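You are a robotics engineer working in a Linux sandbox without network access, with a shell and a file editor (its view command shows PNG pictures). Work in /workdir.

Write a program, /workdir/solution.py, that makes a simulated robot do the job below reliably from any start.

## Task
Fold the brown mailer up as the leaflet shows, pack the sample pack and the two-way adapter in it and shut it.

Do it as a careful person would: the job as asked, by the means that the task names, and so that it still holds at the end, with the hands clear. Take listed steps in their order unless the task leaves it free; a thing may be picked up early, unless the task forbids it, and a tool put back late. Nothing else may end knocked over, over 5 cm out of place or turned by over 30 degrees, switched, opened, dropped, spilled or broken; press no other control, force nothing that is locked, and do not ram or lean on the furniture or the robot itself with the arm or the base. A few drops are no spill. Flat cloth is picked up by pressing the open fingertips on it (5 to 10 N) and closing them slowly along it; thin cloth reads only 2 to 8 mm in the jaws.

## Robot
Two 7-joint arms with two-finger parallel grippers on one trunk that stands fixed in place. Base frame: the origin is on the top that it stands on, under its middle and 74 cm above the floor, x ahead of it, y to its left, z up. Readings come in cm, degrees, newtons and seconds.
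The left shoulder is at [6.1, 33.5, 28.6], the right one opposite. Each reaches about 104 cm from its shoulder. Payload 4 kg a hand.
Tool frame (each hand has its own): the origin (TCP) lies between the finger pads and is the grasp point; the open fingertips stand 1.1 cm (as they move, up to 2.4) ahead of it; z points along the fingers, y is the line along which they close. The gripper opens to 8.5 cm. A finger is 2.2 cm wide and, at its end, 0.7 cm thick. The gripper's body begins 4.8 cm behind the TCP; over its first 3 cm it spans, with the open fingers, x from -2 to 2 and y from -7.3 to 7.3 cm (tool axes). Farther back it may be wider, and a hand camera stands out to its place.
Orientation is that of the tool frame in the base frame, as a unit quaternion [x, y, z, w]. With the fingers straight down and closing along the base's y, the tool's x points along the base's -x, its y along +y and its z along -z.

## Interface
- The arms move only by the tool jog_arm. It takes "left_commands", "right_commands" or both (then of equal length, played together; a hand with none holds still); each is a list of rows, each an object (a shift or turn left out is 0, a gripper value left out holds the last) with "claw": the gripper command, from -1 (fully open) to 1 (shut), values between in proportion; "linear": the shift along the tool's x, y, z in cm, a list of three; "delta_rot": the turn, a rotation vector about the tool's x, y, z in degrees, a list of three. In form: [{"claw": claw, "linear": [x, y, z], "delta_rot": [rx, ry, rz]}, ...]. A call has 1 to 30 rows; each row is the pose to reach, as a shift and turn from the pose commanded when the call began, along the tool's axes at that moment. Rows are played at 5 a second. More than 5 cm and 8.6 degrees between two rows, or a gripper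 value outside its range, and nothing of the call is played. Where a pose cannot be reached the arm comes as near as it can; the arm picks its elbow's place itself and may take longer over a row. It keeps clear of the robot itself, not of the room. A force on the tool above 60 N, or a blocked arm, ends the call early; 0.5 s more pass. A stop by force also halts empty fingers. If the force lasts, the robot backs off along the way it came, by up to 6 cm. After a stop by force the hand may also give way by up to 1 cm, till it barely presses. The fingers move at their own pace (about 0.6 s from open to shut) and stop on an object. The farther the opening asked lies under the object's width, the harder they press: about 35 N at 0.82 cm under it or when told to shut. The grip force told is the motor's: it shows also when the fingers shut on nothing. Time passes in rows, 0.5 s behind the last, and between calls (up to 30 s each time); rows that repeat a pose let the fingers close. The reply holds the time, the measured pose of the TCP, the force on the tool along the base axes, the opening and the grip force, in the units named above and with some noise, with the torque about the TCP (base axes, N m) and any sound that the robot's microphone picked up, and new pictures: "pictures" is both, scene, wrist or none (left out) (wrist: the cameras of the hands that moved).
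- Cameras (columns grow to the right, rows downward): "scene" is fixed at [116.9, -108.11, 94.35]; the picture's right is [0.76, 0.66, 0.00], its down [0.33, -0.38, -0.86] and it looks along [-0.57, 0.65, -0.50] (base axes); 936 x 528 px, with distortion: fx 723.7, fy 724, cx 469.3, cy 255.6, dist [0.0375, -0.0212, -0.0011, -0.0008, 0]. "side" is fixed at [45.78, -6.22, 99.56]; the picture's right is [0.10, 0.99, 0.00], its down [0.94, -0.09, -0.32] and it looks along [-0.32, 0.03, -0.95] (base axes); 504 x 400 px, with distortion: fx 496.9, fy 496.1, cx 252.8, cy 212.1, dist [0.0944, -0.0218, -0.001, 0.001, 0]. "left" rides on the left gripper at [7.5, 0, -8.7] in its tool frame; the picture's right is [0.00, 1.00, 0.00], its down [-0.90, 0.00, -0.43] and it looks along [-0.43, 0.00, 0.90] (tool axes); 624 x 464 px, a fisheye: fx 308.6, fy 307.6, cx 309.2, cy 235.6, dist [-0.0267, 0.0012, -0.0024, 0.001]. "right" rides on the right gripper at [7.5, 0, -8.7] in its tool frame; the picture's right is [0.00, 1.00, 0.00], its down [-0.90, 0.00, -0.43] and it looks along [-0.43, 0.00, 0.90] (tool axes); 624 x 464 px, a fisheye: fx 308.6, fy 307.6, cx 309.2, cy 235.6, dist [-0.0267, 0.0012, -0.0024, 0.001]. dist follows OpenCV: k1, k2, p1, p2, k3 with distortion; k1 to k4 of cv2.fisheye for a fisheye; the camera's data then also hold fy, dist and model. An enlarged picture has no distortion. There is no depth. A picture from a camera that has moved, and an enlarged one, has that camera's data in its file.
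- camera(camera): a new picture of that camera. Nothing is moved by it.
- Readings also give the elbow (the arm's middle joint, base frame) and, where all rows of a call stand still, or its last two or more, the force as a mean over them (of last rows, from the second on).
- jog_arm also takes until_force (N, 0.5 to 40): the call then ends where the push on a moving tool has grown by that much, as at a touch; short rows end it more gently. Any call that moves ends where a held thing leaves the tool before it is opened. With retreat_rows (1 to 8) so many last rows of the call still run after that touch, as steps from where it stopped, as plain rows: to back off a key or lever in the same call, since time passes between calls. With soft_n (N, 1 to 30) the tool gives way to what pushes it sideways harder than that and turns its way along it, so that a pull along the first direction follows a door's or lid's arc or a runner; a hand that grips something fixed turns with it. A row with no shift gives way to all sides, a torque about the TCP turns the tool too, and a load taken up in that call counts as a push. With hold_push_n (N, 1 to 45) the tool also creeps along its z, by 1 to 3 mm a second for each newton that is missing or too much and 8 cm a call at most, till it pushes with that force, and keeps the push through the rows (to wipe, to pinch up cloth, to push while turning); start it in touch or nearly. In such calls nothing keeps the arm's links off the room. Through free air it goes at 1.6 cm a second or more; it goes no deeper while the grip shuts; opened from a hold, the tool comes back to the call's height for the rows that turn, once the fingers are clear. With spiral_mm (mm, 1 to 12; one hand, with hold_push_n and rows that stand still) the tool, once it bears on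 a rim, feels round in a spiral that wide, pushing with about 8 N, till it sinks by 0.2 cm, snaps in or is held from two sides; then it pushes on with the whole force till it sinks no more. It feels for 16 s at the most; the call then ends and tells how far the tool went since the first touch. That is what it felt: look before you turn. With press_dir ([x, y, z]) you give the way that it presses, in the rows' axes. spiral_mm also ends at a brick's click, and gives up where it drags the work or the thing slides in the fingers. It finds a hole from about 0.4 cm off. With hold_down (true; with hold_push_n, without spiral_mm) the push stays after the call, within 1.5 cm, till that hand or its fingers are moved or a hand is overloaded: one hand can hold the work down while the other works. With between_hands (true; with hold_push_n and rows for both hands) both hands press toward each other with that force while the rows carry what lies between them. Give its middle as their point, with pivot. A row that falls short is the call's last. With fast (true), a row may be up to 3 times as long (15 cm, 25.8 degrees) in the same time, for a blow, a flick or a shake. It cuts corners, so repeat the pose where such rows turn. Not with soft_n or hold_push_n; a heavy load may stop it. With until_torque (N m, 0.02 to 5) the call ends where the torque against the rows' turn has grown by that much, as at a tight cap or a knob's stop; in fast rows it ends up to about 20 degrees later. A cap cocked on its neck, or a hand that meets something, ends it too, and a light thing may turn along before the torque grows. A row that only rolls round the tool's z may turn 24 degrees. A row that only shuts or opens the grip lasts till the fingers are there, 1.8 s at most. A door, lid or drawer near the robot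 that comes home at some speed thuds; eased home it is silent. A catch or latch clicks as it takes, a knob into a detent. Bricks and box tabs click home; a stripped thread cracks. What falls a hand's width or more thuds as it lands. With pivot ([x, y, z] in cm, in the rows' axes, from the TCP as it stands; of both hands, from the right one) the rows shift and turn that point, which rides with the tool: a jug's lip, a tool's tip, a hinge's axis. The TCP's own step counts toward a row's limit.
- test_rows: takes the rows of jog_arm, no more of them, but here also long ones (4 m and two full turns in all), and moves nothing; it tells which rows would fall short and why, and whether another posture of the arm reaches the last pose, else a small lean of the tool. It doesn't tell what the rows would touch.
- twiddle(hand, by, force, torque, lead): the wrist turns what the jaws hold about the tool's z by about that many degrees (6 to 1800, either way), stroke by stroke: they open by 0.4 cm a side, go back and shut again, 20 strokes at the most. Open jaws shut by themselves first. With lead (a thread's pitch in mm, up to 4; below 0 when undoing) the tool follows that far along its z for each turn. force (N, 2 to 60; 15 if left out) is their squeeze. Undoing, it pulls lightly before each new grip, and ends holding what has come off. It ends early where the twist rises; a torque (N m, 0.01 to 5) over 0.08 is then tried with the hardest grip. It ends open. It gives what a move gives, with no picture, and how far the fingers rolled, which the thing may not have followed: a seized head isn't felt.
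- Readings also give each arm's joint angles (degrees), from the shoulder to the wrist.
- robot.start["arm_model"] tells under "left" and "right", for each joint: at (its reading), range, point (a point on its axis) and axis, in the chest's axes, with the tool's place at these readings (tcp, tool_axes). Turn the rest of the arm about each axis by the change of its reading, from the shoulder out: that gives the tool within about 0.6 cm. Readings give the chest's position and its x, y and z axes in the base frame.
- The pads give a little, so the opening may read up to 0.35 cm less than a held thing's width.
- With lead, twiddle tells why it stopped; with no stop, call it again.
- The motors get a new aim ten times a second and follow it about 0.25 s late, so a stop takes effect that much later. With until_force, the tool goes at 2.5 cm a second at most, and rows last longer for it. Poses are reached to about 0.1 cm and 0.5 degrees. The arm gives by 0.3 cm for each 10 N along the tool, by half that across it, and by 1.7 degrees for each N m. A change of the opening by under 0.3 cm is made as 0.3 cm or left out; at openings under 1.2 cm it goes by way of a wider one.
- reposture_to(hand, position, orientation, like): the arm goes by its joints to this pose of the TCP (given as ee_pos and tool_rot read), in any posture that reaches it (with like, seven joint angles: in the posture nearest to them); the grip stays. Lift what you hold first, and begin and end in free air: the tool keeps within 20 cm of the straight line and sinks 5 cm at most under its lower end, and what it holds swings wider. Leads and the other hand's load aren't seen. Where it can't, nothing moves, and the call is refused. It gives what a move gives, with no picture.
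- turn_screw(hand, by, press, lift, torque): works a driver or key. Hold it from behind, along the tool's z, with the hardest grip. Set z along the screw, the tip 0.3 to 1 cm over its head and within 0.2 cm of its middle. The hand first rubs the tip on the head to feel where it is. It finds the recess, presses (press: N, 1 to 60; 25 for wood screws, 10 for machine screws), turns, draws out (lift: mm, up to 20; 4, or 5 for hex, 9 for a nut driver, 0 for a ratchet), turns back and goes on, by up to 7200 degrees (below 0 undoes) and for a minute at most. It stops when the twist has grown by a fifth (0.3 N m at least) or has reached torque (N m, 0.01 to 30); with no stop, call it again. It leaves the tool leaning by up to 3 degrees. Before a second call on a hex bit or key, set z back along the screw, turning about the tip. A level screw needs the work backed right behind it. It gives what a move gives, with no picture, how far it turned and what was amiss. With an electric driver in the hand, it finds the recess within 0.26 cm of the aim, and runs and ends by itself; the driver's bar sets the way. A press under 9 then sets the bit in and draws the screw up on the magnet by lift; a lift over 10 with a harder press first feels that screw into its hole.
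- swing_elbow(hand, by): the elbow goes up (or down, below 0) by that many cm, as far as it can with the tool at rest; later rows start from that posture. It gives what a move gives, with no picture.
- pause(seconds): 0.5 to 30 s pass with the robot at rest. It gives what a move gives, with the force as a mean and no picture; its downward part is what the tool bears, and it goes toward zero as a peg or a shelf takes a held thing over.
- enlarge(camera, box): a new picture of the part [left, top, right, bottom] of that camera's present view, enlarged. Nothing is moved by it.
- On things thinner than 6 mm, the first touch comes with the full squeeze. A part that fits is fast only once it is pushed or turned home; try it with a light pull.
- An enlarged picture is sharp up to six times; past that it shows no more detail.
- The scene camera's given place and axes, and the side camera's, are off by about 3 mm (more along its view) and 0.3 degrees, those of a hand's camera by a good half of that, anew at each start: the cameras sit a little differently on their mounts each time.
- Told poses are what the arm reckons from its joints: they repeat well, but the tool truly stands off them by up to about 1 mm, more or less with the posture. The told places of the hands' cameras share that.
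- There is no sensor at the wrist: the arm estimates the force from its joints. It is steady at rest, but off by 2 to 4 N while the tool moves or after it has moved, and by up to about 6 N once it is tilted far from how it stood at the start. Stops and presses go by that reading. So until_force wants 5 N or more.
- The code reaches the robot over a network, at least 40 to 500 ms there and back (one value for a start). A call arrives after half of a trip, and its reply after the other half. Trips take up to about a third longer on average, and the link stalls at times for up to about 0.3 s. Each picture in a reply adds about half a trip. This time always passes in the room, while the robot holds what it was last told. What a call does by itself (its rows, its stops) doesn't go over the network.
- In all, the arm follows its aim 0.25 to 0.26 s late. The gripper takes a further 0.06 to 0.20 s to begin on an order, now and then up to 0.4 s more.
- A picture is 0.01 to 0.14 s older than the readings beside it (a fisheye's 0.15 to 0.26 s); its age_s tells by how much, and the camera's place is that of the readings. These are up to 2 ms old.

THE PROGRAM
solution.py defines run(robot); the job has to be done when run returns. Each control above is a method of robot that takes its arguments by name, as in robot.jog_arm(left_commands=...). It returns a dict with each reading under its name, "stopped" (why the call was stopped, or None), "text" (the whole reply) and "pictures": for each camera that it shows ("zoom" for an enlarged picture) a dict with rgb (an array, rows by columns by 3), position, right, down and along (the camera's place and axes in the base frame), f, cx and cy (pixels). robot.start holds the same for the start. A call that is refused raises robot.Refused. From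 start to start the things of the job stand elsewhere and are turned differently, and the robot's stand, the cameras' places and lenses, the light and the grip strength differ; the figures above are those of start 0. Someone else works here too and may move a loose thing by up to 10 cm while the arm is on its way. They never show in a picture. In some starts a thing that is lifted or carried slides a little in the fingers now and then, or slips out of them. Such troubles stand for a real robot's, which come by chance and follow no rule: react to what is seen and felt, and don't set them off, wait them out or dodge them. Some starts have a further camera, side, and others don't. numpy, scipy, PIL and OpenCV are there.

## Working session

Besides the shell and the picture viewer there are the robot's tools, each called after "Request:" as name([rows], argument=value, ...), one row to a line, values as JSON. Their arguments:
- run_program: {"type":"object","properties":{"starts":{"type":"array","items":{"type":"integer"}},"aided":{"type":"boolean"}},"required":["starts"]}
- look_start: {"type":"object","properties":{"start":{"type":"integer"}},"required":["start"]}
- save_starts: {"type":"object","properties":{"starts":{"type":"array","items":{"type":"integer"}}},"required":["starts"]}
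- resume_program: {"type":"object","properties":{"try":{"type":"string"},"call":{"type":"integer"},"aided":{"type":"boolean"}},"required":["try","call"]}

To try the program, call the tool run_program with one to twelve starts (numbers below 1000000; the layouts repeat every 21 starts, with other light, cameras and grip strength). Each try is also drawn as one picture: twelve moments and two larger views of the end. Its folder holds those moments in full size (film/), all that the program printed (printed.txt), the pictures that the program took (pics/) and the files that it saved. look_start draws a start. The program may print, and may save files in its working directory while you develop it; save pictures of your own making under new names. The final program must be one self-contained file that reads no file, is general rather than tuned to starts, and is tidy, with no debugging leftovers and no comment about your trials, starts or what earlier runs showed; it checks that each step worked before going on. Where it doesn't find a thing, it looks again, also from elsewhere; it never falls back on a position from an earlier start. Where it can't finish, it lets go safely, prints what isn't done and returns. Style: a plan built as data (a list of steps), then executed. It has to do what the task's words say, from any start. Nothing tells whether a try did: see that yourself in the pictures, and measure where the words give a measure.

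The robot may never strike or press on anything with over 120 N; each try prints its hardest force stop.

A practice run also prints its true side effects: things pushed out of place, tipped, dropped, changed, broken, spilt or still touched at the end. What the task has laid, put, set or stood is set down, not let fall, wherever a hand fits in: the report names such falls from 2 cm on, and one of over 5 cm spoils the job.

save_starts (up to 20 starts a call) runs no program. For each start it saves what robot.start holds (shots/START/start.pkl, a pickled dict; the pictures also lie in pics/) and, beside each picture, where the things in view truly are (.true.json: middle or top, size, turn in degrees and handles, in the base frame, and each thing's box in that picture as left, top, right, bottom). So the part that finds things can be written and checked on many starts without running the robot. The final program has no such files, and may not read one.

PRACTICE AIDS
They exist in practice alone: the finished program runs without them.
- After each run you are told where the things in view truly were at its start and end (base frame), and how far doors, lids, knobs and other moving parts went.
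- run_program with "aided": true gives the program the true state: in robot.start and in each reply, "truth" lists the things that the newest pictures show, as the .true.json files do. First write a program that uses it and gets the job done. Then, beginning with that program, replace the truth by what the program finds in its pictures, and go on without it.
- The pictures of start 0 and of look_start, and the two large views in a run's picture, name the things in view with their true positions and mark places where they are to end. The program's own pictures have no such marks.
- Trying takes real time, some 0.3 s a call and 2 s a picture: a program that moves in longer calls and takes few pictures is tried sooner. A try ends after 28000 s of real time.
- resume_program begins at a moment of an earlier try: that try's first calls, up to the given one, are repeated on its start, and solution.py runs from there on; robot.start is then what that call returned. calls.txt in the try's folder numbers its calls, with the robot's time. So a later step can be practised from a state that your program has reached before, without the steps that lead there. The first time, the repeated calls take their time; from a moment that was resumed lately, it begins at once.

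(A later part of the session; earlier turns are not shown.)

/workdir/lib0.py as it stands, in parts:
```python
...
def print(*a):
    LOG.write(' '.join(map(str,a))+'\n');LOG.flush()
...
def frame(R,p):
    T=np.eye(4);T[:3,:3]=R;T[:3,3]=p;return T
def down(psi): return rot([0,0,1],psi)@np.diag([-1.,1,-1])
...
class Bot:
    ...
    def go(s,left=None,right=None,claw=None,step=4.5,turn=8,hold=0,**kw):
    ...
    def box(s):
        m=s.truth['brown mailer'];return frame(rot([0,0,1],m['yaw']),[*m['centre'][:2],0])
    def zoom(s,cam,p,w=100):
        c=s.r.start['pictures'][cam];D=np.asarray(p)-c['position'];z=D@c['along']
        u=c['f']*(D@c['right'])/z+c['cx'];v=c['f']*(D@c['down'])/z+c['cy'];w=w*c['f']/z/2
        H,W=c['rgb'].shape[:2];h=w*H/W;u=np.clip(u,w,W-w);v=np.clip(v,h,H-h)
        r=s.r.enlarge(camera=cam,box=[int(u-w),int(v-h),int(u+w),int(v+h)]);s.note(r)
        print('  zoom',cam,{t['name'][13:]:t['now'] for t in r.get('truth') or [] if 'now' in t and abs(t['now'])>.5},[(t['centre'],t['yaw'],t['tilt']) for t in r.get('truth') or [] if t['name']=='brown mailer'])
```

Request:
run_program(starts=[13], aided=true)

```text
start 13: the program crashed; ended at 61 s after 45 calls; force stops 0; side effects: none; picture: runs/006_start13/film.png
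truly, at the start (base frame, cm): brown mailer middle [23.5, -3.8, 0.2], turned 87.0 degrees; sample pack middle [0.7, -21.6, 1.0], turned -39.0 degrees; brown mailer inside top [23.1, -3.8, 0.3], turned 87.0 degrees; two-way adapter middle [13.0, 21.1, 1.0], turned 81.0 degrees; brown mailer right front ear middle [32.9, 7.3, 0.2], turned to -0.0 degrees (shut 90.0, open 0.0); brown mailer left front ear middle [31.8, -15.9, 0.2], turned to -0.0 degrees (shut 90.0, open 0.0); brown mailer right inner wall middle [24.4, 15.6, 0.2], turned to 0.0 degrees (shut 90.0, open 0.0); brown mailer right wall top middle [24.3, 12.1, 0.2], turned to 0.0 degrees (shut 90.0, open 0.0); brown mailer right outer wall middle [24.1, 8.7, 0.2], turned to -0.0 degrees (shut 90.0, open 0.0); brown mailer front wall middle [32.5, -4.3, 0.2], turned to 0.0 degrees (shut 90.0, open 0.0); brown mailer left inner wall middle [22.5, -23.2, 0.2], turned to 0.0 degrees (shut 90.0, open 0.0); brown mailer left wall top middle [22.7, -19.8, 0.2], turned to 0.0 degrees (shut 90.0, open 0.0); brown mailer left outer wall middle [22.8, -16.3, 0.2], turned to -0.0 degrees (shut 90.0, open 0.0); brown mailer right back ear middle [15.1, 8.2, 0.2], turned to 0.0 degrees (shut 90.0, open 0.0); brown mailer back wall middle [14.4, -3.4, 0.2], turned to -0.0 degrees (shut 90.0, open 0.0); brown mailer left back ear middle [14.0, -15.0, 0.2], turned to 0.0 degrees (shut 90.0, open 0.0)
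truly, at the end (base frame, cm): brown mailer middle [23.5, -3.9, 0.2], turned 87.0 degrees; sample pack middle [0.7, -21.6, 1.0], turned -39.0 degrees; brown mailer inside top [23.1, -3.8, 0.3], turned 87.0 degrees; two-way adapter middle [13.0, 21.1, 1.0], turned 81.0 degrees; brown mailer right back ear middle [15.2, 8.2, 0.2], turned to 0.0 degrees (shut 90.0, open 0.0); brown mailer right inner wall middle [24.5, 15.5, 0.2], turned to -0.0 degrees (shut 90.0, open 0.0); brown mailer right wall top middle [24.3, 12.1, 0.2], turned to -0.0 degrees (shut 90.0, open 0.0); brown mailer right outer wall middle [24.1, 8.6, 0.2], turned to 0.0 degrees (shut 90.0, open 0.0); brown mailer right lid wing middle [6.0, 7.6, 0.2], turned to 0.0 degrees (shut 90.0, open 0.0); brown mailer left front ear middle [31.8, -15.9, 0.2], turned to -0.0 degrees (shut 90.0, open 0.0); brown mailer right front ear middle [33.0, 7.3, 0.2], turned to 0.0 degrees (shut 90.0, open 0.0); brown mailer back wall middle [14.4, -3.4, 0.2], turned to 0.0 degrees (shut 90.0, open 0.0); brown mailer front wall middle [32.5, -4.3, 0.2], turned to 0.2 degrees (shut 90.0, open 0.0); brown mailer left outer wall middle [22.8, -16.3, 0.2], turned to 0.0 degrees (shut 90.0, open 0.0); brown mailer left wall top middle [22.6, -19.8, 0.2], turned to -0.0 degrees (shut 90.0, open 0.0); brown mailer lid middle [5.5, -2.9, 0.2], turned to -0.0 degrees (shut 90.0, open 0.0)
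truly, parts that move: brown mailer right front ear turns from 90 (shut) to 0 (open) degrees: -0 at the start, -0 to -0 on the way, 0 at the end; brown mailer left front ear turns from 90 (shut) to 0 (open) degrees: -0 at the start, -0 to -0 on the way, -0 at the end; brown mailer right inner wall turns from 90 (shut) to 0 (open) degrees: 0 at the start, 0 to 0 on the way, -0 at the end; brown mailer right wall top turns from 90 (shut) to 0 (open) degrees: 0 at the start, 0 to 0 on the way, -0 at the end; brown mailer right outer wall turns from 90 (shut) to 0 (open) degrees: -0 at the start, -0 to -0 on the way, 0 at the end; brown mailer front wall turns from 90 (shut) to 0 (open) degrees: 0 at the start, 0 to 11.3 on the way, 0.2 at the end; brown mailer left inner wall turns from 90 (shut) to 0 (open) degrees: 0 at the start, 0 to 0 on the way, -0 at the end; brown mailer left wall top turns from 90 (shut) to 0 (open) degrees: 0 at the start, 0 to 0 on the way, -0 at the end
Traceback (most recent call last):
  File "solution.py", line 96, in run
    b.go(left=[P(5,0,10),P(18,8,10),P(18,8,.05)])
    ~~~~^^^^^^^^^^^^^^^^^^^^^^^^^^^^^^^^^^^^^^^^^
  File "solution.py", line 56, in go
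    if 'out of reach' in r['text'] and not kw.get('ok'): print(r['text']);raise RuntimeError('reach')
                                                                          ^^^^^^^^^^^^^^^^^^^^^^^^^^^
RuntimeError: reach
```

```bash
cd /workdir; cat runs/006*/log.txt | cut -c1-220 
```

```text
t3.0 l err [-0.01  0.    0.  ] 0.1 F [-0.3  0.2  0.1] w 0.0 r err [-0.06  0.02  0.02] 0.2 F [ 0.2 -0.9 -0.4] w 0.0
t6.0 (l F [-0.1  0.1  0.1]) r err [-0.03  0.   -0.03] 0.2 F [ 0.7 -0.2 -0.2] w 0.0
t8.8 l err [-0.05 -0.02  0.02] 0.2 F [ 0.1 -0.5  0.2] w 0.0 r err [-0.05  0.01 -0.03] 0.3 F [-0.5 -1.3 -0.7] w 0.0
t10.6 l err [-0.05  0.05 -0.38] 0.4 F [-2.6  5.  29.5] w 0.0 (r F [-0.2 -1.5 -0.8])
t11.8 (l F [-2.5  5.1 29.3]) r err [-0.   -0.    0.02] 0.3 F [-0.6 -1.2 -0.8] w 0.0
6.5
t12.9 (l F [-2.5  5.1 29.5]) r err [ 0.04 -0.03  0.04] 0.3 F [-1.1 -0.2 -0.4] w 0.0
6.3
t13.9 (l F [-2.6  5.1 29.3]) r err [ 0.01 -0.05  0.06] 0.3 F [-0.3 -0.9 -0.7] w 0.0
6.2
t14.9 (l F [-2.5  5.  29.4]) r err [ 0.07  0.01 -0.01] 0.3 F [ 1.2 -0.5 -0.3] w 0.0
6.1
t15.9 (l F [-2.6  4.8 29.4]) r err [0.16 0.   0.03] 0.4 F [ 4.4 -0.6 -1. ] w 0.0
6.0
t16.9 (l F [-2.5  4.9 29.4]) r err [ 0.26 -0.01  0.03] 0.3 F [ 4.3 -0.4 -1. ] w 0.0
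5.9
t17.9 (l F [-2.5  4.9 29.3]) r err [ 0.34 -0.01  0.07] 0.4 F [ 5.6 -1.3 -1. ] w 0.0
  zoom scene {'front wall': 0.7} [([23.5, -3.8, 0.2], 87.0, 0)]
t19.3 (l F [-2.4  4.9 29.3]) r err [ 0.34 -0.03  0.04] 0.4 F [ 5.2 -1.9 -1.8] w 0.0
  zoom scene {'front wall': 4.2} [([23.5, -3.8, 0.2], 87.0, 0)]
t20.6 (l F [-2.6  5.  29.3]) r err [ 0.34 -0.01 -0.  ] 0.4 F [ 5.6 -1.4 -1.9] w 0.0
  zoom scene {'front wall': 7.5} [([23.5, -3.8, 0.2], 87.0, 0)]
t22.0 (l F [-2.6  5.  29.3]) r err [ 0.36 -0.03  0.02] 0.5 F [ 5.8 -0.5 -1.9] w 0.0
  zoom scene {'front wall': 11.3} [([23.5, -3.8, 0.2], 87.0, 0)]
t23.4 (l F [-2.7  4.9 29.4]) r err [0.   0.02 0.06] 0.3 F [-0.8  0.   1. ] w 0.0
  zoom scene {} [([23.5, -3.8, 0.2], 87.0, 0)]
t24.7 (l F [-2.6  4.7 29.3]) r err [ 0.04 -0.    0.  ] 0.3 F [-1.4  0.3  0.2] w 0.0
  zoom scene {} [([23.5, -3.8, 0.2], 87.0, 0)]
t26.1 (l F [-2.5  4.8 29.4]) r err [0.01 0.01 0.05] 0.3 F [-0.7 -0.2  0.4] w 0.0
  zoom scene {} [([23.5, -3.8, 0.2], 87.0, 0)]
t28.1 (l F [-2.5  4.8 29.3]) r err [0.01 0.03 0.04] 0.3 F [-0.6 -0.1 -0.2] w 0.0
  zoom scene {} [([23.5, -3.8, 0.2], 87.0, 0)]
t29.5 (l F [-2.7  4.6 29.4]) r err [0.01 0.02 0.06] 0.0 F [-1.2 -1.  -1.2] w 0.0
  zoom scene {} [([23.5, -3.8, 0.2], 87.0, 0)]
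t30.4 (l F [-2.6  4.8 29.4]) r err [ 0.11 -0.05  0.02] 0.1 F [-0.4 -0.5  0.5] w 0.0
t33.2 (l F [-2.6  4.6 29.3]) r err [ 0.05 -0.03 -0.02] 0.1 F [-1.  -0.3 -0.3] w 0.0
  zoom scene {} [([23.5, -3.8, 0.2], 87.0, 0)]
t35.0 (l F [-2.4  4.8 29.2]) r err [ 0.06 -0.01  0.01] 0.1 F [-0.7  0.   0.5] w 0.0
  zoom scene {} [([23.5, -3.8, 0.2], 87.0, 0)]
t38.0 (l F [-2.5  4.6 29.3]) r err [ 0.07 -0.01  0.02] 0.1 F [ 0.2 -1.2 -1.2] w 0.0
  zoom scene {} [([23.5, -3.9, 0.2], 87.0, 0)]
t39.6 (l F [-2.4  4.6 29.3]) r err [ 0.03 -0.02  0.04] 0.0 F [ 0.   0.2 -0.9] w 0.0
  zoom scene {} [([23.5, -3.9, 0.2], 87.0, 0)]
  zoom scene {} [([23.5, -3.9, 0.2], 87.0, 0)]
t53.7 (l F [-2.4  4.6 29.4]) r err [0.05 0.   0.03] 0.1 F [-1.3 -0.8  2.2] w 0.0
  zoom scene {} [([23.5, -3.9, 0.2], 87.0, 0)]
t55.5 (l F [-2.4  4.5 29.3]) r err [-0.01 -0.03  0.  ] 0.0 F [-1.9 -1.5 -1. ] w 0.0
  zoom scene {} [([23.5, -3.9, 0.2], 87.0, 0)]
t56.8 (l F [-2.3  5.  29.3]) r err [-0.04 -0.05  0.02] 0.4 F [ 0.4 -1.7 -0.8] w 0.0
t60.6 l err [ 0.03 -0.05  5.29] 0.4 F [-0.2  0.4  0.6] w 0.0 (r F [ 0.4 -1.6 -0.7]) left hand out of reach, approached as far as the arm can: row 9 (row 9: joint 4 at its end (1 is at the should
clock: 60.6
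left_ee_pos: [16.48, 14.54, 7.74]
left_tool_rot: [0.024, 1.0, -0.001, -0.003]
left_contact_force: [-0.2, 0.4, 0.6]
left_wrist_torque: [-0.27, 0.16, 0.18]
left_width: 0.0
left_grasp_force: 17.7
left_joint angles: [14.7, 30.5, -60.4, 145.0, 56.6, 31.5, 59.3]
left_elbow: [26.42, 28.49, 65.11]
left hand out of reach, approached as far as the arm can: row 9 (row 9: joint 4 at its end (1 is at the shoulder); short by 3.0 cm and 0.0 degrees)
right_ee_pos: [35.82, -16.46, 16.38]
right_tool_rot: [1.0, -0.026, 0.0, 0.0]
right_contact_force: [0.4, -1.6, -0.7]
right_wrist_torque: [0.12, 0.16, -0.28]
right_width: 0.0
right_grasp_force: 16.5
right_joint angles: [10.1, 17.5, -23.3, 117.4, 9.4, 46.8, -42.0]
right_elbow: [18.32, -31.4, 68.81]
left joints allow a turn about the tool's z of: [160.0, -260.0]
chest position: [-0.0, -0.01, 28.59]
chest axes: [[1.0, 0.0, 0.0], [0.0, 1.0, 0.0], [0.0, 0.0, 1.0]]
```

```bash
cd /workdir; cat > e2.py <<'E'
def run(robot):
    b=Bot(robot);M=b.box()
    yaw=b.truth['brown mailer']['yaw']
    def P(x,y,z,psi=0): return frame(down(yaw-90+psi),(M@[x,y,z+2.4,1])[:3])
    def Z(): b.zoom('scene',M[:3,3]+[0,0,3],50)
    b.go(left=frame(down(0),[40,25,25]),right=frame(down(-90),[40,-25,25]),claw={'left':1,'right':1})
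    b.go(right=frame(down(-179),[40,-25,25]))
    b.go(left=[P(5,0,10),P(5,0,.6)],right=[P(-4,-14,10,180),P(-4,-14,1,180)])
    b.go(left=b.cmd['left'],hold=5,hold_push_n=30,hold_down=True)
    b.go(right=P(-4,-14,.0,180),hold=2)
    def A(a,L): a=np.radians(a);return P(-4,-5.9-L*np.cos(a)-1.1,.0+L*np.sin(a),180)
    for L in (6.0,5.4):
        print(L);b.go(right=A(0,L),hold=1)
    Z()
    for a in (8,16,24,32,40,50):
        b.go(right=[A(a-4,L),A(a,L)],hold=1);Z()
    b.go(right=P(-4,-15,4,180),hold=2);Z()
    b.go(right=P(-4,-15,.5,180))
    b.go(right=[P(-4,-12,1,180),P(-4,-7.15,4,180)],step=1,hold=2);Z()
    b.go(right=P(-4,-13,4,180),hold=2);Z()
    b.go(right=[P(-4,-7.15,4,180),P(-4,-4.7,4,180)],step=1,hold=2);Z()
    b.go(right=P(-4,-13,4,180),hold=2);Z()
    robot.pause(seconds=10);Z()
    b.go(right=[P(-4,-7.15,4,180),P(-4,-3,3,180)],step=1,hold=2);Z()
    b.go(right=P(-4,-13,4,180),hold=2);Z()
    b.go(right=P(-12,-13,14,180))
    b.go(left=[P(5,0,10),P(12.5,7,10)],right=[P(-19,-8,10,180),P(-19,-8,0,180)])
    for y in (-6,-5,-4,-3): b.go(right=P(-19,y,.0,180),step=.5,hold=1);Z()
    b.go(right=P(-19,-4,10,180));Z()
E
cat lib0.py e2.py > solution.py
```

```text
(no output)
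```

Request:
run_program(starts=[13], aided=true)

```text
start 13: the program crashed; ended at 65 s after 46 calls; force stops 0; side effects: mailer left inner is still touched; picture: runs/007_start13/film.png
truly, at the start (base frame, cm): brown mailer middle [23.5, -3.8, 0.2], turned 87.0 degrees; sample pack middle [0.7, -21.6, 1.0], turned -39.0 degrees; brown mailer inside top [23.1, -3.8, 0.3], turned 87.0 degrees; two-way adapter middle [13.0, 21.1, 1.0], turned 81.0 degrees; brown mailer right front ear middle [32.9, 7.3, 0.2], turned to -0.0 degrees (shut 90.0, open 0.0); brown mailer left front ear middle [31.8, -15.9, 0.2], turned to -0.0 degrees (shut 90.0, open 0.0); brown mailer right inner wall middle [24.4, 15.6, 0.2], turned to 0.0 degrees (shut 90.0, open 0.0); brown mailer right wall top middle [24.3, 12.1, 0.2], turned to 0.0 degrees (shut 90.0, open 0.0); brown mailer right outer wall middle [24.1, 8.7, 0.2], turned to -0.0 degrees (shut 90.0, open 0.0); brown mailer front wall middle [32.5, -4.3, 0.2], turned to 0.0 degrees (shut 90.0, open 0.0); brown mailer left inner wall middle [22.5, -23.2, 0.2], turned to 0.0 degrees (shut 90.0, open 0.0); brown mailer left wall top middle [22.7, -19.8, 0.2], turned to 0.0 degrees (shut 90.0, open 0.0); brown mailer left outer wall middle [22.8, -16.3, 0.2], turned to -0.0 degrees (shut 90.0, open 0.0); brown mailer right back ear middle [15.1, 8.2, 0.2], turned to 0.0 degrees (shut 90.0, open 0.0); brown mailer back wall middle [14.4, -3.4, 0.2], turned to -0.0 degrees (shut 90.0, open 0.0); brown mailer left back ear middle [14.0, -15.0, 0.2], turned to 0.0 degrees (shut 90.0, open 0.0)
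truly, at the end (base frame, cm): brown mailer middle [22.5, -3.8, 0.2], turned 83.0 degrees; sample pack middle [0.7, -21.6, 1.0], turned -39.0 degrees; brown mailer inside top [22.1, -3.7, 0.3], turned 83.0 degrees; two-way adapter middle [13.0, 21.1, 1.0], turned 81.0 degrees; brown mailer left front ear middle [28.0, -16.2, 3.0], turned to -0.9 degrees (shut 90.0, open 0.0); brown mailer left inner wall middle [20.1, -23.1, 0.2], turned to 0.2 degrees (shut 90.0, open 0.0); brown mailer left wall top middle [20.5, -19.7, 0.2], turned to -0.2 degrees (shut 90.0, open 0.0); brown mailer left outer wall middle [20.9, -16.2, 0.2], turned to -0.0 degrees (shut 90.0, open 0.0); brown mailer right back ear middle [15.0, 8.8, 0.2], turned to 0.0 degrees (shut 90.0, open 0.0); brown mailer right outer wall middle [24.0, 8.6, 0.2], turned to 0.0 degrees (shut 90.0, open 0.0); brown mailer right wall top middle [24.4, 12.1, 0.2], turned to -0.0 degrees (shut 90.0, open 0.0); brown mailer right inner wall middle [24.8, 15.5, 0.2], turned to -0.0 degrees (shut 90.0, open 0.0); brown mailer right lid wing middle [5.9, 8.9, 0.2], turned to 0.0 degrees (shut 90.0, open 0.0); brown mailer right front ear middle [30.8, 6.9, 3.0], turned to -0.9 degrees (shut 90.0, open 0.0); brown mailer back wall middle [13.5, -2.7, 0.2], turned to -0.0 degrees (shut 90.0, open 0.0); brown mailer left back ear middle [12.2, -14.2, 0.2], turned to 0.1 degrees (shut 90.0, open 0.0)
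truly, parts that move: brown mailer right front ear turns from 90 (shut) to 0 (open) degrees: -0 at the start, -0.9 to -0 on the way, -0.9 at the end; brown mailer left front ear turns from 90 (shut) to 0 (open) degrees: -0 at the start, -0.9 to -0 on the way, -0.9 at the end; brown mailer right inner wall turns from 90 (shut) to 0 (open) degrees: 0 at the start, 0 to 0 on the way, -0 at the end; brown mailer right wall top turns from 90 (shut) to 0 (open) degrees: 0 at the start, 0 to 0 on the way, -0 at the end; brown mailer right outer wall turns from 90 (shut) to 0 (open) degrees: -0 at the start, -0 to -0 on the way, 0 at the end; brown mailer front wall turns from 90 (shut) to 0 (open) degrees: 0 at the start, 0 to 134.7 on the way, 70.1 at the end; brown mailer left inner wall turns from 90 (shut) to 0 (open) degrees: 0 at the start, 0 to 0.2 on the way, 0.2 at the end; brown mailer left wall top turns from 90 (shut) to 0 (open) degrees: 0 at the start, -0.2 to 0 on the way, -0.2 at the end
Traceback (most recent call last):
  File "solution.py", line 96, in run
    for y in (-6,-5,-4,-3): b.go(right=P(-19,y,.0,180),step=.5,hold=1);Z()
                            ~~~~^^^^^^^^^^^^^^^^^^^^^^^^^^^^^^^^^^^^^^
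  File "solution.py", line 56, in go
    if 'out of reach' in r['text'] and not kw.get('ok'): print(r['text']);raise RuntimeError('reach')
                                                                          ^^^^^^^^^^^^^^^^^^^^^^^^^^^
RuntimeError: reach
```

```bash
cd /workdir; tail -n +6 runs/007*/log.txt | cut -c1-220 |head -52
```

```text
6.0
t12.8 (l F [-3.1  4.9 29.1]) r err [ 0.26 -0.01  0.1 ] 0.5 F [ 2.5 -0.6 -0.3] w 0.0
5.4
t13.8 (l F [-3.   4.7 29.1]) r err [ 0.8  -0.05  0.19] 1.2 F [11.2 -2.5 -0.5] w 0.0
  zoom scene {'front wall': 1.3} [([23.5, -3.8, 0.2], 87.0, 0)]
t15.2 (l F [-3.3  4.7 29. ]) r err [ 0.74 -0.09  0.13] 1.2 F [10.1 -2.4 -0.6] w 0.0
  zoom scene {'front wall': 7.7} [([23.4, -3.8, 0.2], 87.0, 0)]
t16.6 (l F [-3.1  4.9 29.2]) r err [ 0.76 -0.1   0.11] 1.2 F [10.7 -3.1 -1.8] w 0.0
  zoom scene {'front wall': 14.6} [([23.4, -3.8, 0.2], 87.0, 0)]
t18.0 (l F [-3.   4.8 29.3]) r err [ 0.73 -0.12  0.19] 1.2 F [10.9 -5.6 -0.5] w 0.0
  zoom scene {'front wall': 22.1} [([23.4, -3.8, 0.2], 87.0, 0)]
t19.3 (l F [-3.   4.7 29.2]) r err [ 0.74 -0.12  0.29] 1.2 F [11.4 -4.4  1.9] w 0.0
  zoom scene {'front wall': 29.7} [([23.4, -3.8, 0.2], 87.0, 0)]
t20.7 (l F [-3.2  4.8 29.1]) r err [ 0.74 -0.1   0.36] 1.1 F [11.7 -5.4  4.3] w 0.0
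  zoom scene {'front wall': 36.8} [([23.4, -3.8, 0.2], 87.0, 0)]
t22.0 (l F [-3.2  4.8 29.2]) r err [ 0.73 -0.11  0.44] 1.1 F [11.9 -5.   7.1] w 0.0
  zoom scene {'front wall': 46.3} [([23.4, -3.8, 0.2], 87.0, 0)]
t23.6 (l F [-3.3  4.9 29.2]) r err [-0.06 -0.02 -0.03] 0.0 F [-1.7 -0.4  0.8] w 0.0
  zoom scene {'front wall': 18.9} [([23.4, -3.8, 0.2], 87.0, 0)]
t24.6 (l F [-3.2  4.8 29.1]) r err [-0.05  0.01  0.01] 0.0 F [-0.7 -0.8 -0.3] w 0.0
t27.6 (l F [-3.2  4.6 29.1]) r err [ 0.08 -0.02  0.  ] 0.1 F [ 2.1 -0.3 -2.6] w 0.0
  zoom scene {'front wall': 88.1} [([23.4, -3.8, 0.2], 87.0, 0)]
t29.1 (l F [-3.4  4.6 29.3]) r err [-0.01 -0.04  0.02] 0.0 F [-0.7 -1.7 -0.7] w 0.0
  zoom scene {'front wall': 43.3} [([23.4, -3.8, 0.2], 87.0, 0)]
t32.1 (l F [-3.2  4.6 29.1]) r err [ 0.11 -0.01  0.05] 0.4 F [ 4.6 -1.6  0.1] w 0.0
  zoom scene {'front wall': 119.4} [([23.4, -3.9, 0.2], 87.0, 0)]
t33.7 (l F [-3.3  4.7 29. ]) r err [-0.04 -0.03  0.02] 0.0 F [-1.3 -0.7 -0.6] w 0.0
  zoom scene {'front wall': 60.7} [([23.4, -3.9, 0.2], 87.0, 0)]
  zoom scene {'front wall': 60.6} [([23.4, -3.9, 0.2], 87.0, 0)]
t47.8 (l F [-3.3  4.6 28.6]) r err [0.84 0.01 0.31] 1.2 F [14.5 -4.1  4.1] w 0.0
  zoom scene {'front wall': 134.7, 'right front ear': -0.9, 'left front ear': -0.9} [([23.4, -3.9, 0.2], 87.0, 0)]
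t49.6 (l F [-3.4  4.5 28.9]) r err [-0.04 -0.05  0.02] 0.0 F [-0.1  1.   1.1] w 0.0
  zoom scene {'front wall': 70.1, 'right front ear': -0.9, 'left front ear': -0.9} [([23.4, -3.9, 0.2], 87.0, 0)]
t51.0 (l F [-3.1  4.7 28.9]) r err [-0.    0.03  0.09] 0.4 F [ 1.  -0.6  0.4] w 0.0
t52.8 l err [ 0.01 -0.02 -1.05] 0.3 F [ 0.1 -0.9 -0.9] w 0.0 r err [-0.07 -0.03  0.06] 0.2 F [-1.3 -1.9  1.7] w 0.0
t54.6 (l F [-0.1 -1.  -1. ]) r err [-0.02 -0.    0.03] 0.0 F [-0.2 -2.2  0.7] w 0.0
  zoom scene {'left front ear': -0.9, 'right front ear': -0.9} [([23.2, -3.9, 0.2], 86.0, 0)]
t56.1 (l F [ 0.1 -0.8 -1.1]) r err [-0.01 -0.02 -0.01] 0.0 F [-0.6 -1.8  0.6] w 0.0
  zoom scene {'left front ear': -0.9, 'right front ear': -0.9} [([22.8, -3.9, 0.2], 84.0, 0)]
t63.6 (l F [ 0.1 -0.8 -1.1]) r err [0.13 0.06 0.26] 0.1 F [ 0.8 -1.6  6.6] w 0.0
  zoom scene {'left front ear': -0.9, 'right front ear': -0.9} [([22.5, -3.8, 0.2], 83.0, 0)]
t64.8 (l F [ 0.1 -0.8 -1.1]) r err [1.   0.09 0.27] 0.6 F [ 1.4 -2.4  5.9] w 0.0 right hand out of reach, approached as far as the arm can: row 2 (row 2: joint 4 at its end (1 is at the shoul
clock: 64.8
left_ee_pos: [17.17, 9.01, 11.34]
left_tool_rot: [0.023, 1.0, 0.001, -0.002]
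left_contact_force: [0.1, -0.8, -1.1]
left_wrist_torque: [-0.02, 0.02, 0.19]
left_width: 0.0
left_grasp_force: 18.0
left_joint angles: [29.5, 20.2, -43.4, 133.7, 24.7, 34.0, 90.7]
left_elbow: [18.6, 26.71, 68.2]
right_ee_pos: [26.5, -22.84, 2.67]
```

```bash
cd /workdir
cat > e3.py <<'E'
def run(robot):
    b=Bot(robot);M=b.box()
    yaw=b.truth['brown mailer']['yaw']
    def P(x,y,z,psi=0): return frame(down(yaw-90+psi),(M@[x,y,z+2.4,1])[:3])
    def Z(): b.zoom('side',M[:3,3]+[0,0,3],50)
    b.go(left=frame(down(90),[40,25,25]),right=frame(down(-90),[40,-25,25]),claw={'left':1,'right':1})
    b.go(left=frame(down(170),[40,25,25]))
    b.go(left=frame(down(270),[40,25,25]))
    b.go(right=[P(-6,-8,10,-90),P(-6,-8,.6,-90)],left=[P(16.5,-8.5,10,-90),P(16.5,-8.5,1,-90)])
    b.go(right=b.cmd['right'],hold=5,hold_push_n=25,hold_down=True)
    def A(a,L): a=np.radians(a);return P(9+L*np.cos(a)+1.1,-8.5,L*np.sin(a),-90)
    def B(a,L): a=np.radians(a);return P(9+L*np.cos(a)+1.1+.15*np.sin(a),-8.5,.15+L*np.sin(a)-.15*np.cos(a),-90)
    b.go(left=[P(16.5,-8.5,0,-90),A(0,4.9)],step=.5,hold=1)
    b.go(left=[A(a,4.9) for a in range(5,61,5)],hold=1);Z()
    b.go(left=P(16.5,-8.5,4,-90),hold=1);Z()
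    b.go(left=P(16.5,-8.5,1,-90))
    for pk,w in ((90,0),(90,0),(90,20),(120,0),(140,0),(160,0),(175,0)):
        b.go(left=[B(a,4) for a in np.linspace(20,pk,8)],hold=2);Z()
        if w: robot.pause(seconds=w)
        b.go(left=[B(a,4) for a in np.linspace(pk,20,8)],hold=2);Z()
    b.go(left=P(16.5,-8.5,10,-90))
E
cat lib0.py e3.py > solution.py
```

```text
(no output)
```

Request:
run_program(starts=[13], aided=true)

```text
start 13: the program ran to its end; ended at 82 s after 41 calls; force stops 0; side effects: mailer front is still touched; picture: runs/008_start13/film.png
truly, at the start (base frame, cm): brown mailer middle [23.5, -3.8, 0.2], turned 87.0 degrees; sample pack middle [0.7, -21.6, 1.0], turned -39.0 degrees; brown mailer inside top [23.1, -3.8, 0.3], turned 87.0 degrees; two-way adapter middle [13.0, 21.1, 1.0], turned 81.0 degrees; brown mailer right front ear middle [32.9, 7.3, 0.2], turned to -0.0 degrees (shut 90.0, open 0.0); brown mailer left front ear middle [31.8, -15.9, 0.2], turned to -0.0 degrees (shut 90.0, open 0.0); brown mailer right inner wall middle [24.4, 15.6, 0.2], turned to 0.0 degrees (shut 90.0, open 0.0); brown mailer right wall top middle [24.3, 12.1, 0.2], turned to 0.0 degrees (shut 90.0, open 0.0); brown mailer right outer wall middle [24.1, 8.7, 0.2], turned to -0.0 degrees (shut 90.0, open 0.0); brown mailer front wall middle [32.5, -4.3, 0.2], turned to 0.0 degrees (shut 90.0, open 0.0); brown mailer left inner wall middle [22.5, -23.2, 0.2], turned to 0.0 degrees (shut 90.0, open 0.0); brown mailer left wall top middle [22.7, -19.8, 0.2], turned to 0.0 degrees (shut 90.0, open 0.0); brown mailer left outer wall middle [22.8, -16.3, 0.2], turned to -0.0 degrees (shut 90.0, open 0.0); brown mailer right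 back ear middle [15.1, 8.2, 0.2], turned to 0.0 degrees (shut 90.0, open 0.0); brown mailer back wall middle [14.4, -3.4, 0.2], turned to -0.0 degrees (shut 90.0, open 0.0); brown mailer left back ear middle [14.0, -15.0, 0.2], turned to 0.0 degrees (shut 90.0, open 0.0)
truly, at the end (base frame, cm): brown mailer middle [23.5, -3.8, 0.2], turned 87.0 degrees; sample pack middle [0.7, -21.6, 1.0], turned -39.0 degrees; brown mailer inside top [23.1, -3.8, 0.3], turned 87.0 degrees; two-way adapter middle [13.0, 21.1, 1.0], turned 81.0 degrees; brown mailer left front ear middle [31.8, -15.9, 0.2], turned to 0.1 degrees (shut 90.0, open 0.0); brown mailer front wall middle [32.5, -4.3, 0.2], turned to 0.1 degrees (shut 90.0, open 0.0); brown mailer left outer wall middle [22.9, -16.3, 0.2], turned to 0.1 degrees (shut 90.0, open 0.0); brown mailer right front ear middle [32.8, 5.1, 2.8], turned to 82.4 degrees (shut 90.0, open 0.0); brown mailer left wall top middle [22.7, -19.8, 0.2], turned to -0.0 degrees (shut 90.0, open 0.0); brown mailer right wall top middle [24.3, 12.1, 0.2], turned to -0.0 degrees (shut 90.0, open 0.0); brown mailer right inner wall middle [24.4, 15.6, 0.2], turned to -0.0 degrees (shut 90.0, open 0.0); brown mailer right outer wall middle [24.1, 8.7, 0.2], turned to 0.3 degrees (shut 90.0, open 0.0); brown mailer left inner wall middle [22.5, -23.2, 0.2], turned to -0.0 degrees (shut 90.0, open 0.0); brown mailer left back ear middle [14.0, -15.0, 0.2], turned to -0.0 degrees (shut 90.0, open 0.0); brown mailer back wall middle [14.4, -3.4, 0.2], turned to -0.1 degrees (shut 90.0, open 0.0); brown mailer right back ear middle [15.1, 8.2, 0.2], turned to -0.0 degrees (shut 90.0, open 0.0)
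truly, parts that move: brown mailer right front ear turns from 90 (shut) to 0 (open) degrees: -0 at the start, -0 to 148.4 on the way, 82.4 at the end; brown mailer left front ear turns from 90 (shut) to 0 (open) degrees: -0 at the start, -0 to 0.1 on the way, 0.1 at the end; brown mailer right inner wall turns from 90 (shut) to 0 (open) degrees: 0 at the start, 0 to 0 on the way, -0 at the end; brown mailer right wall top turns from 90 (shut) to 0 (open) degrees: 0 at the start, 0 to 0 on the way, -0 at the end; brown mailer right outer wall turns from 90 (shut) to 0 (open) degrees: -0 at the start, -0 to 0.4 on the way, 0.3 at the end; brown mailer front wall turns from 90 (shut) to 0 (open) degrees: 0 at the start, 0 to 0.1 on the way, 0.1 at the end; brown mailer left inner wall turns from 90 (shut) to 0 (open) degrees: 0 at the start, 0 to 0 on the way, -0 at the end; brown mailer left wall top turns from 90 (shut) to 0 (open) degrees: 0 at the start, 0 to 0 on the way, -0 at the end
```

```bash
cd /workdir; tail -n +4 runs/008*/log.txt | cut -c1-220 |head -52
```

```text
t12.0 l err [-0.03 -0.02  0.03] 0.2 F [0.  0.3 0.1] w 0.0 r err [ 0.08 -0.02  0.02] 0.1 F [-0.4 -0.8 -0.4] w 0.0
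t13.8 (l F [-0.1  0.2  0.2]) r err [ 0.08 -0.01 -0.37] 0.3 F [-4.3 -3.5 26.6] w 0.0
t15.6 l err [0.02 0.54 0.05] 0.5 F [ 0.9 10.7  1.9] w 0.0 (r F [-4.4 -3.5 26.8])
t18.8 l err [0.02 0.39 0.5 ] 0.4 F [-1.3 11.9 14. ] w 0.0 (r F [-4.5 -3.4 26.4])
  zoom side {'right front ear': 59.0} [([23.5, -3.8, 0.2], 87.0, 0)]
t20.0 l err [-0.05  0.02 -0.03] 0.2 F [ 0.  -0.3 -0.7] w 0.0 (r F [-4.  -3.6 24.2])
  zoom side {'right front ear': 26.5} [([23.5, -3.8, 0.2], 87.0, 0)]
t20.9 l err [-0.09 -0.03  0.04] 0.2 F [0.2 1.  0.9] w 0.0 (r F [-4.1 -3.1 23.9])
t23.5 l err [-0.01 -0.01  0.01] 0.2 F [ 0.7  2.2 -1.4] w 0.0 (r F [-3.8 -3.2 24.1])
  zoom side {'right front ear': 89.6} [([23.5, -3.8, 0.2], 87.0, 0)]
t26.3 l err [-0.04  0.    0.02] 0.2 F [-0.3 -0.5  0.2] w 0.0 (r F [-3.8 -3.2 24. ])
  zoom side {'right front ear': 47.0} [([23.5, -3.8, 0.2], 87.0, 0)]
t29.1 l err [-0.04  0.04 -0.01] 0.2 F [ 0.6  1.1 -2.1] w 0.0 (r F [-3.7 -3.1 24.1])
  zoom side {'right front ear': 89.5} [([23.5, -3.8, 0.2], 87.0, 0)]
t31.8 l err [-0.06  0.02 -0.02] 0.2 F [ 0.4 -0.3  0. ] w 0.0 (r F [-3.7 -3.1 24.1])
  zoom side {'right front ear': 47.7} [([23.5, -3.8, 0.2], 87.0, 0)]
t34.6 l err [-0.02  0.01  0.03] 0.2 F [ 1.4  3.2 -0.3] w 0.0 (r F [-3.5 -3.2 24. ])
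  zoom side {'right front ear': 89.6} [([23.5, -3.8, 0.2], 87.0, 0)]
t57.9 l err [-0.06  0.    0.04] 0.2 F [-0.8 -0.1 -0.2] w 0.0 (r F [-3.7 -3.3 24.2])
  zoom side {'right front ear': 51.8} [([23.5, -3.8, 0.2], 87.0, 0)]
t60.7 l err [-0.04  0.02 -0.04] 0.2 F [0.1 1.4 0.4] w 0.0 (r F [-3.6 -3.3 24.2])
  zoom side {'right front ear': 119.6} [([23.5, -3.8, 0.2], 87.0, 0)]
t63.4 l err [-0.03  0.02  0.03] 0.2 F [-0.9 -0.2 -0.1] w 0.0 (r F [-3.5 -3.3 24.2])
  zoom side {'right front ear': 61.6} [([23.5, -3.8, 0.2], 87.0, 0)]
t66.2 l err [0.03 0.1  0.19] 1.0 F [-0.2  6.5  5.6] w 0.0 (r F [-3.6 -3.9 24.1])
  zoom side {'right front ear': 136.7} [([23.5, -3.8, 0.2], 87.0, 0)]
t69.0 l err [-0.03  0.05 -0.01] 0.2 F [ 0.6 -0.3 -1.4] w 0.0 (r F [-3.9 -3.2 23.7])
  zoom side {'right front ear': 70.9} [([23.5, -3.8, 0.2], 87.0, 0)]
t71.7 l err [0.25 0.32 1.11] 4.3 F [-1.7 18.5 23.8] w 0.0 (r F [-3.8 -3.2 23.6])
  zoom side {'right front ear': 144.3} [([23.5, -3.8, 0.2], 87.0, 0)]
t74.5 l err [-0.03  0.   -0.03] 0.2 F [-0.4  0.   1.1] w 0.0 (r F [-4.5 -3.6 23.9])
  zoom side {'right front ear': 77.8} [([23.5, -3.8, 0.2], 87.0, 0)]
t77.3 l err [0.37 0.33 1.9 ] 6.3 F [-4.2 24.6 38.5] w 0.0 (r F [-3.3 -3.7 24.2])
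  zoom side {'right front ear': 148.4} [([23.5, -3.8, 0.2], 87.0, 0)]
t80.0 l err [-0.02  0.01 -0.05] 0.2 F [-1.3  0.5  0.3] w 0.0 (r F [-3.9 -4.3 24.5])
  zoom side {'right front ear': 82.4} [([23.5, -3.8, 0.2], 87.0, 0)]
t81.5 l err [-0.05 -0.02  0.04] 0.2 F [-0.5  1.2 -2. ] w 0.0 (r F [-4.1 -4.4 24.6])
```

```bash
cd /workdir; cat > e4.py <<'E'
def run(robot):
    b=Bot(robot);M=b.box()
    yaw=b.truth['brown mailer']['yaw']
    def P(x,y,z,psi=0): return frame(down(yaw-90+psi),(M@[x,y,z+2.4,1])[:3])
    def Z(): b.zoom('scene',M[:3,3]+[0,0,3],50)
    b.go(left=frame(down(0),[40,25,25]),right=frame(down(-90),[40,-25,25]),claw={'left':1,'right':1})
    b.zoom('scene',[2,0,12],60);b.zoom('side',[2,0,12],50)
    b.go(right=frame(down(-179),[40,-25,25]))
    b.go(left=[P(6,2,10),P(6,2,.6)],right=[P(-4,-14,10,180),P(-4,-14,1,180)])
    b.go(left=b.cmd['left'],hold=5,hold_push_n=30,hold_down=True)
    def A(a,L): a=np.radians(a);return P(-4,-5.9-L*np.cos(a)-1.1,.0+L*np.sin(a),180)
    def B(a,L): a=np.radians(a);return P(-4,-5.9-(L*np.cos(a)+1.1+.15*np.sin(a)),.15+L*np.sin(a)-.15*np.cos(a),180)
    b.go(right=[P(-4,-14,.0,180),A(0,5.5)],step=.5,hold=1)
    b.go(right=[A(a,5.5) for a in range(5,56,5)]+[B(a,5.3) for a in range(60,91,10)],hold=1)
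    for pk,w in ((137,0),(137,10),(137,20),(137,30),(137,60),(145,0),(145,30)):
        b.go(right=[B(a,5.3) for a in np.linspace(70,pk,5)],hold=1)
        t=time.time()
        for i in range(0,w,30): robot.pause(seconds=min(w,30))
        print('pause',w,time.time()-t);Z()
        b.go(right=[B(a,5.3) for a in np.linspace(pk,55,5)],hold=1);Z()
    b.go(right=P(-4,-14,10,180))
    b.go(left=frame(down(90),[25,10,15]),right=frame(down(-179),[40,-25,25]))
    for psi in (90,180):
      b.go(left=frame(down(psi),[25,10,15]))
      for y in (0,4,8,12,16):
        for z in (3,15):
            inv=np.linalg.inv(b.cmd['left'])
            rows=[{'linear':(inv@[x,y,z,1])[:3].tolist()} for x in [25]+list(range(18,-8,-1))]
            r=robot.test_rows(left_commands=rows)
            print(psi,y,z,r['text'][:260].replace('\n',' | '))
E
cat lib0.py e4.py > solution.py
```

```text
(no output)
```

Request:
run_program(starts=[13], aided=true)

```text
start 13: the program ran to its end; ended at 208 s after 66 calls; force stops 0; side effects: none; picture: runs/009_start13/film.png
truly, at the start (base frame, cm): brown mailer middle [23.5, -3.8, 0.2], turned 87.0 degrees; sample pack middle [0.7, -21.6, 1.0], turned -39.0 degrees; brown mailer inside top [23.1, -3.8, 0.3], turned 87.0 degrees; two-way adapter middle [13.0, 21.1, 1.0], turned 81.0 degrees; brown mailer right front ear middle [32.9, 7.3, 0.2], turned to -0.0 degrees (shut 90.0, open 0.0); brown mailer left front ear middle [31.8, -15.9, 0.2], turned to -0.0 degrees (shut 90.0, open 0.0); brown mailer right inner wall middle [24.4, 15.6, 0.2], turned to 0.0 degrees (shut 90.0, open 0.0); brown mailer right wall top middle [24.3, 12.1, 0.2], turned to 0.0 degrees (shut 90.0, open 0.0); brown mailer right outer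 wall middle [24.1, 8.7, 0.2], turned to -0.0 degrees (shut 90.0, open 0.0); brown mailer front wall middle [32.5, -4.3, 0.2], turned to 0.0 degrees (shut 90.0, open 0.0); brown mailer left inner wall middle [22.5, -23.2, 0.2], turned to 0.0 degrees (shut 90.0, open 0.0); brown mailer left wall top middle [22.7, -19.8, 0.2], turned to 0.0 degrees (shut 90.0, open 0.0); brown mailer left outer wall middle [22.8, -16.3, 0.2], turned to -0.0 degrees (shut 90.0, open 0.0); brown mailer right back ear middle [15.1, 8.2, 0.2], turned to 0.0 degrees (shut 90.0, open 0.0); brown mailer back wall middle [14.4, -3.4, 0.2], turned to -0.0 degrees (shut 90.0, open 0.0); brown mailer left back ear middle [14.0, -15.0, 0.2], turned to 0.0 degrees (shut 90.0, open 0.0)
truly, at the end (base frame, cm): brown mailer middle [23.4, -4.0, 0.2], turned 86.0 degrees; sample pack middle [0.7, -21.6, 1.0], turned -39.0 degrees; brown mailer inside top [23.0, -4.0, 0.3], turned 86.0 degrees; two-way adapter middle [13.0, 21.1, 1.0], turned 81.0 degrees; brown mailer right front ear middle [30.3, 7.2, 3.2], turned to -0.4 degrees (shut 90.0, open 0.0); brown mailer right outer wall middle [24.2, 8.5, 0.2], turned to 0.1 degrees (shut 90.0, open 0.0); brown mailer right wall top middle [24.4, 12.0, 0.2], turned to -0.0 degrees (shut 90.0, open 0.0); brown mailer right inner wall middle [24.6, 15.4, 0.2], turned to -0.0 degrees (shut 90.0, open 0.0); brown mailer right back ear middle [15.2, 8.2, 0.2], turned to 0.1 degrees (shut 90.0, open 0.0); brown mailer front wall middle [29.6, -4.4, 3.3], turned to 83.8 degrees (shut 90.0, open 0.0); brown mailer back wall middle [14.3, -3.4, 0.2], turned to 0.0 degrees (shut 90.0, open 0.0); brown mailer right lid wing middle [6.0, 7.7, 0.2], turned to 0.0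 degrees (shut 90.0, open 0.0); brown mailer left front ear middle [28.9, -16.0, 3.2], turned to -0.4 degrees (shut 90.0, open 0.0); brown mailer lid middle [5.4, -2.8, 0.2], turned to -0.0 degrees (shut 90.0, open 0.0); brown mailer left outer wall middle [22.6, -16.5, 0.2], turned to 0.0 degrees (shut 90.0, open 0.0); brown mailer left inner wall middle [22.1, -23.4, 0.2], turned to -0.0 degrees (shut 90.0, open 0.0)
truly, parts that move: brown mailer right front ear turns from 90 (shut) to 0 (open) degrees: -0 at the start, -11.9 to -0 on the way, -0.4 at the end; brown mailer left front ear turns from 90 (shut) to 0 (open) degrees: -0 at the start, -11.9 to -0 on the way, -0.4 at the end; brown mailer right inner wall turns from 90 (shut) to 0 (open) degrees: 0 at the start, 0 to 0 on the way, -0 at the end; brown mailer right wall top turns from 90 (shut) to 0 (open) degrees: 0 at the start, 0 to 0 on the way, -0 at the end; brown mailer right outer wall turns from 90 (shut) to 0 (open) degrees: -0 at the start, -0 to 0.1 on the way, 0.1 at the end; brown mailer front wall turns from 90 (shut) to 0 (open) degrees: 0 at the start, 0 to 140.6 on the way, 83.8 at the end; brown mailer left inner wall turns from 90 (shut) to 0 (open) degrees: 0 at the start, 0 to 0 on the way, -0 at the end; brown mailer left wall top turns from 90 (shut) to 0 (open) degrees: 0 at the start, 0 to 0 on the way, -0 at the end
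```

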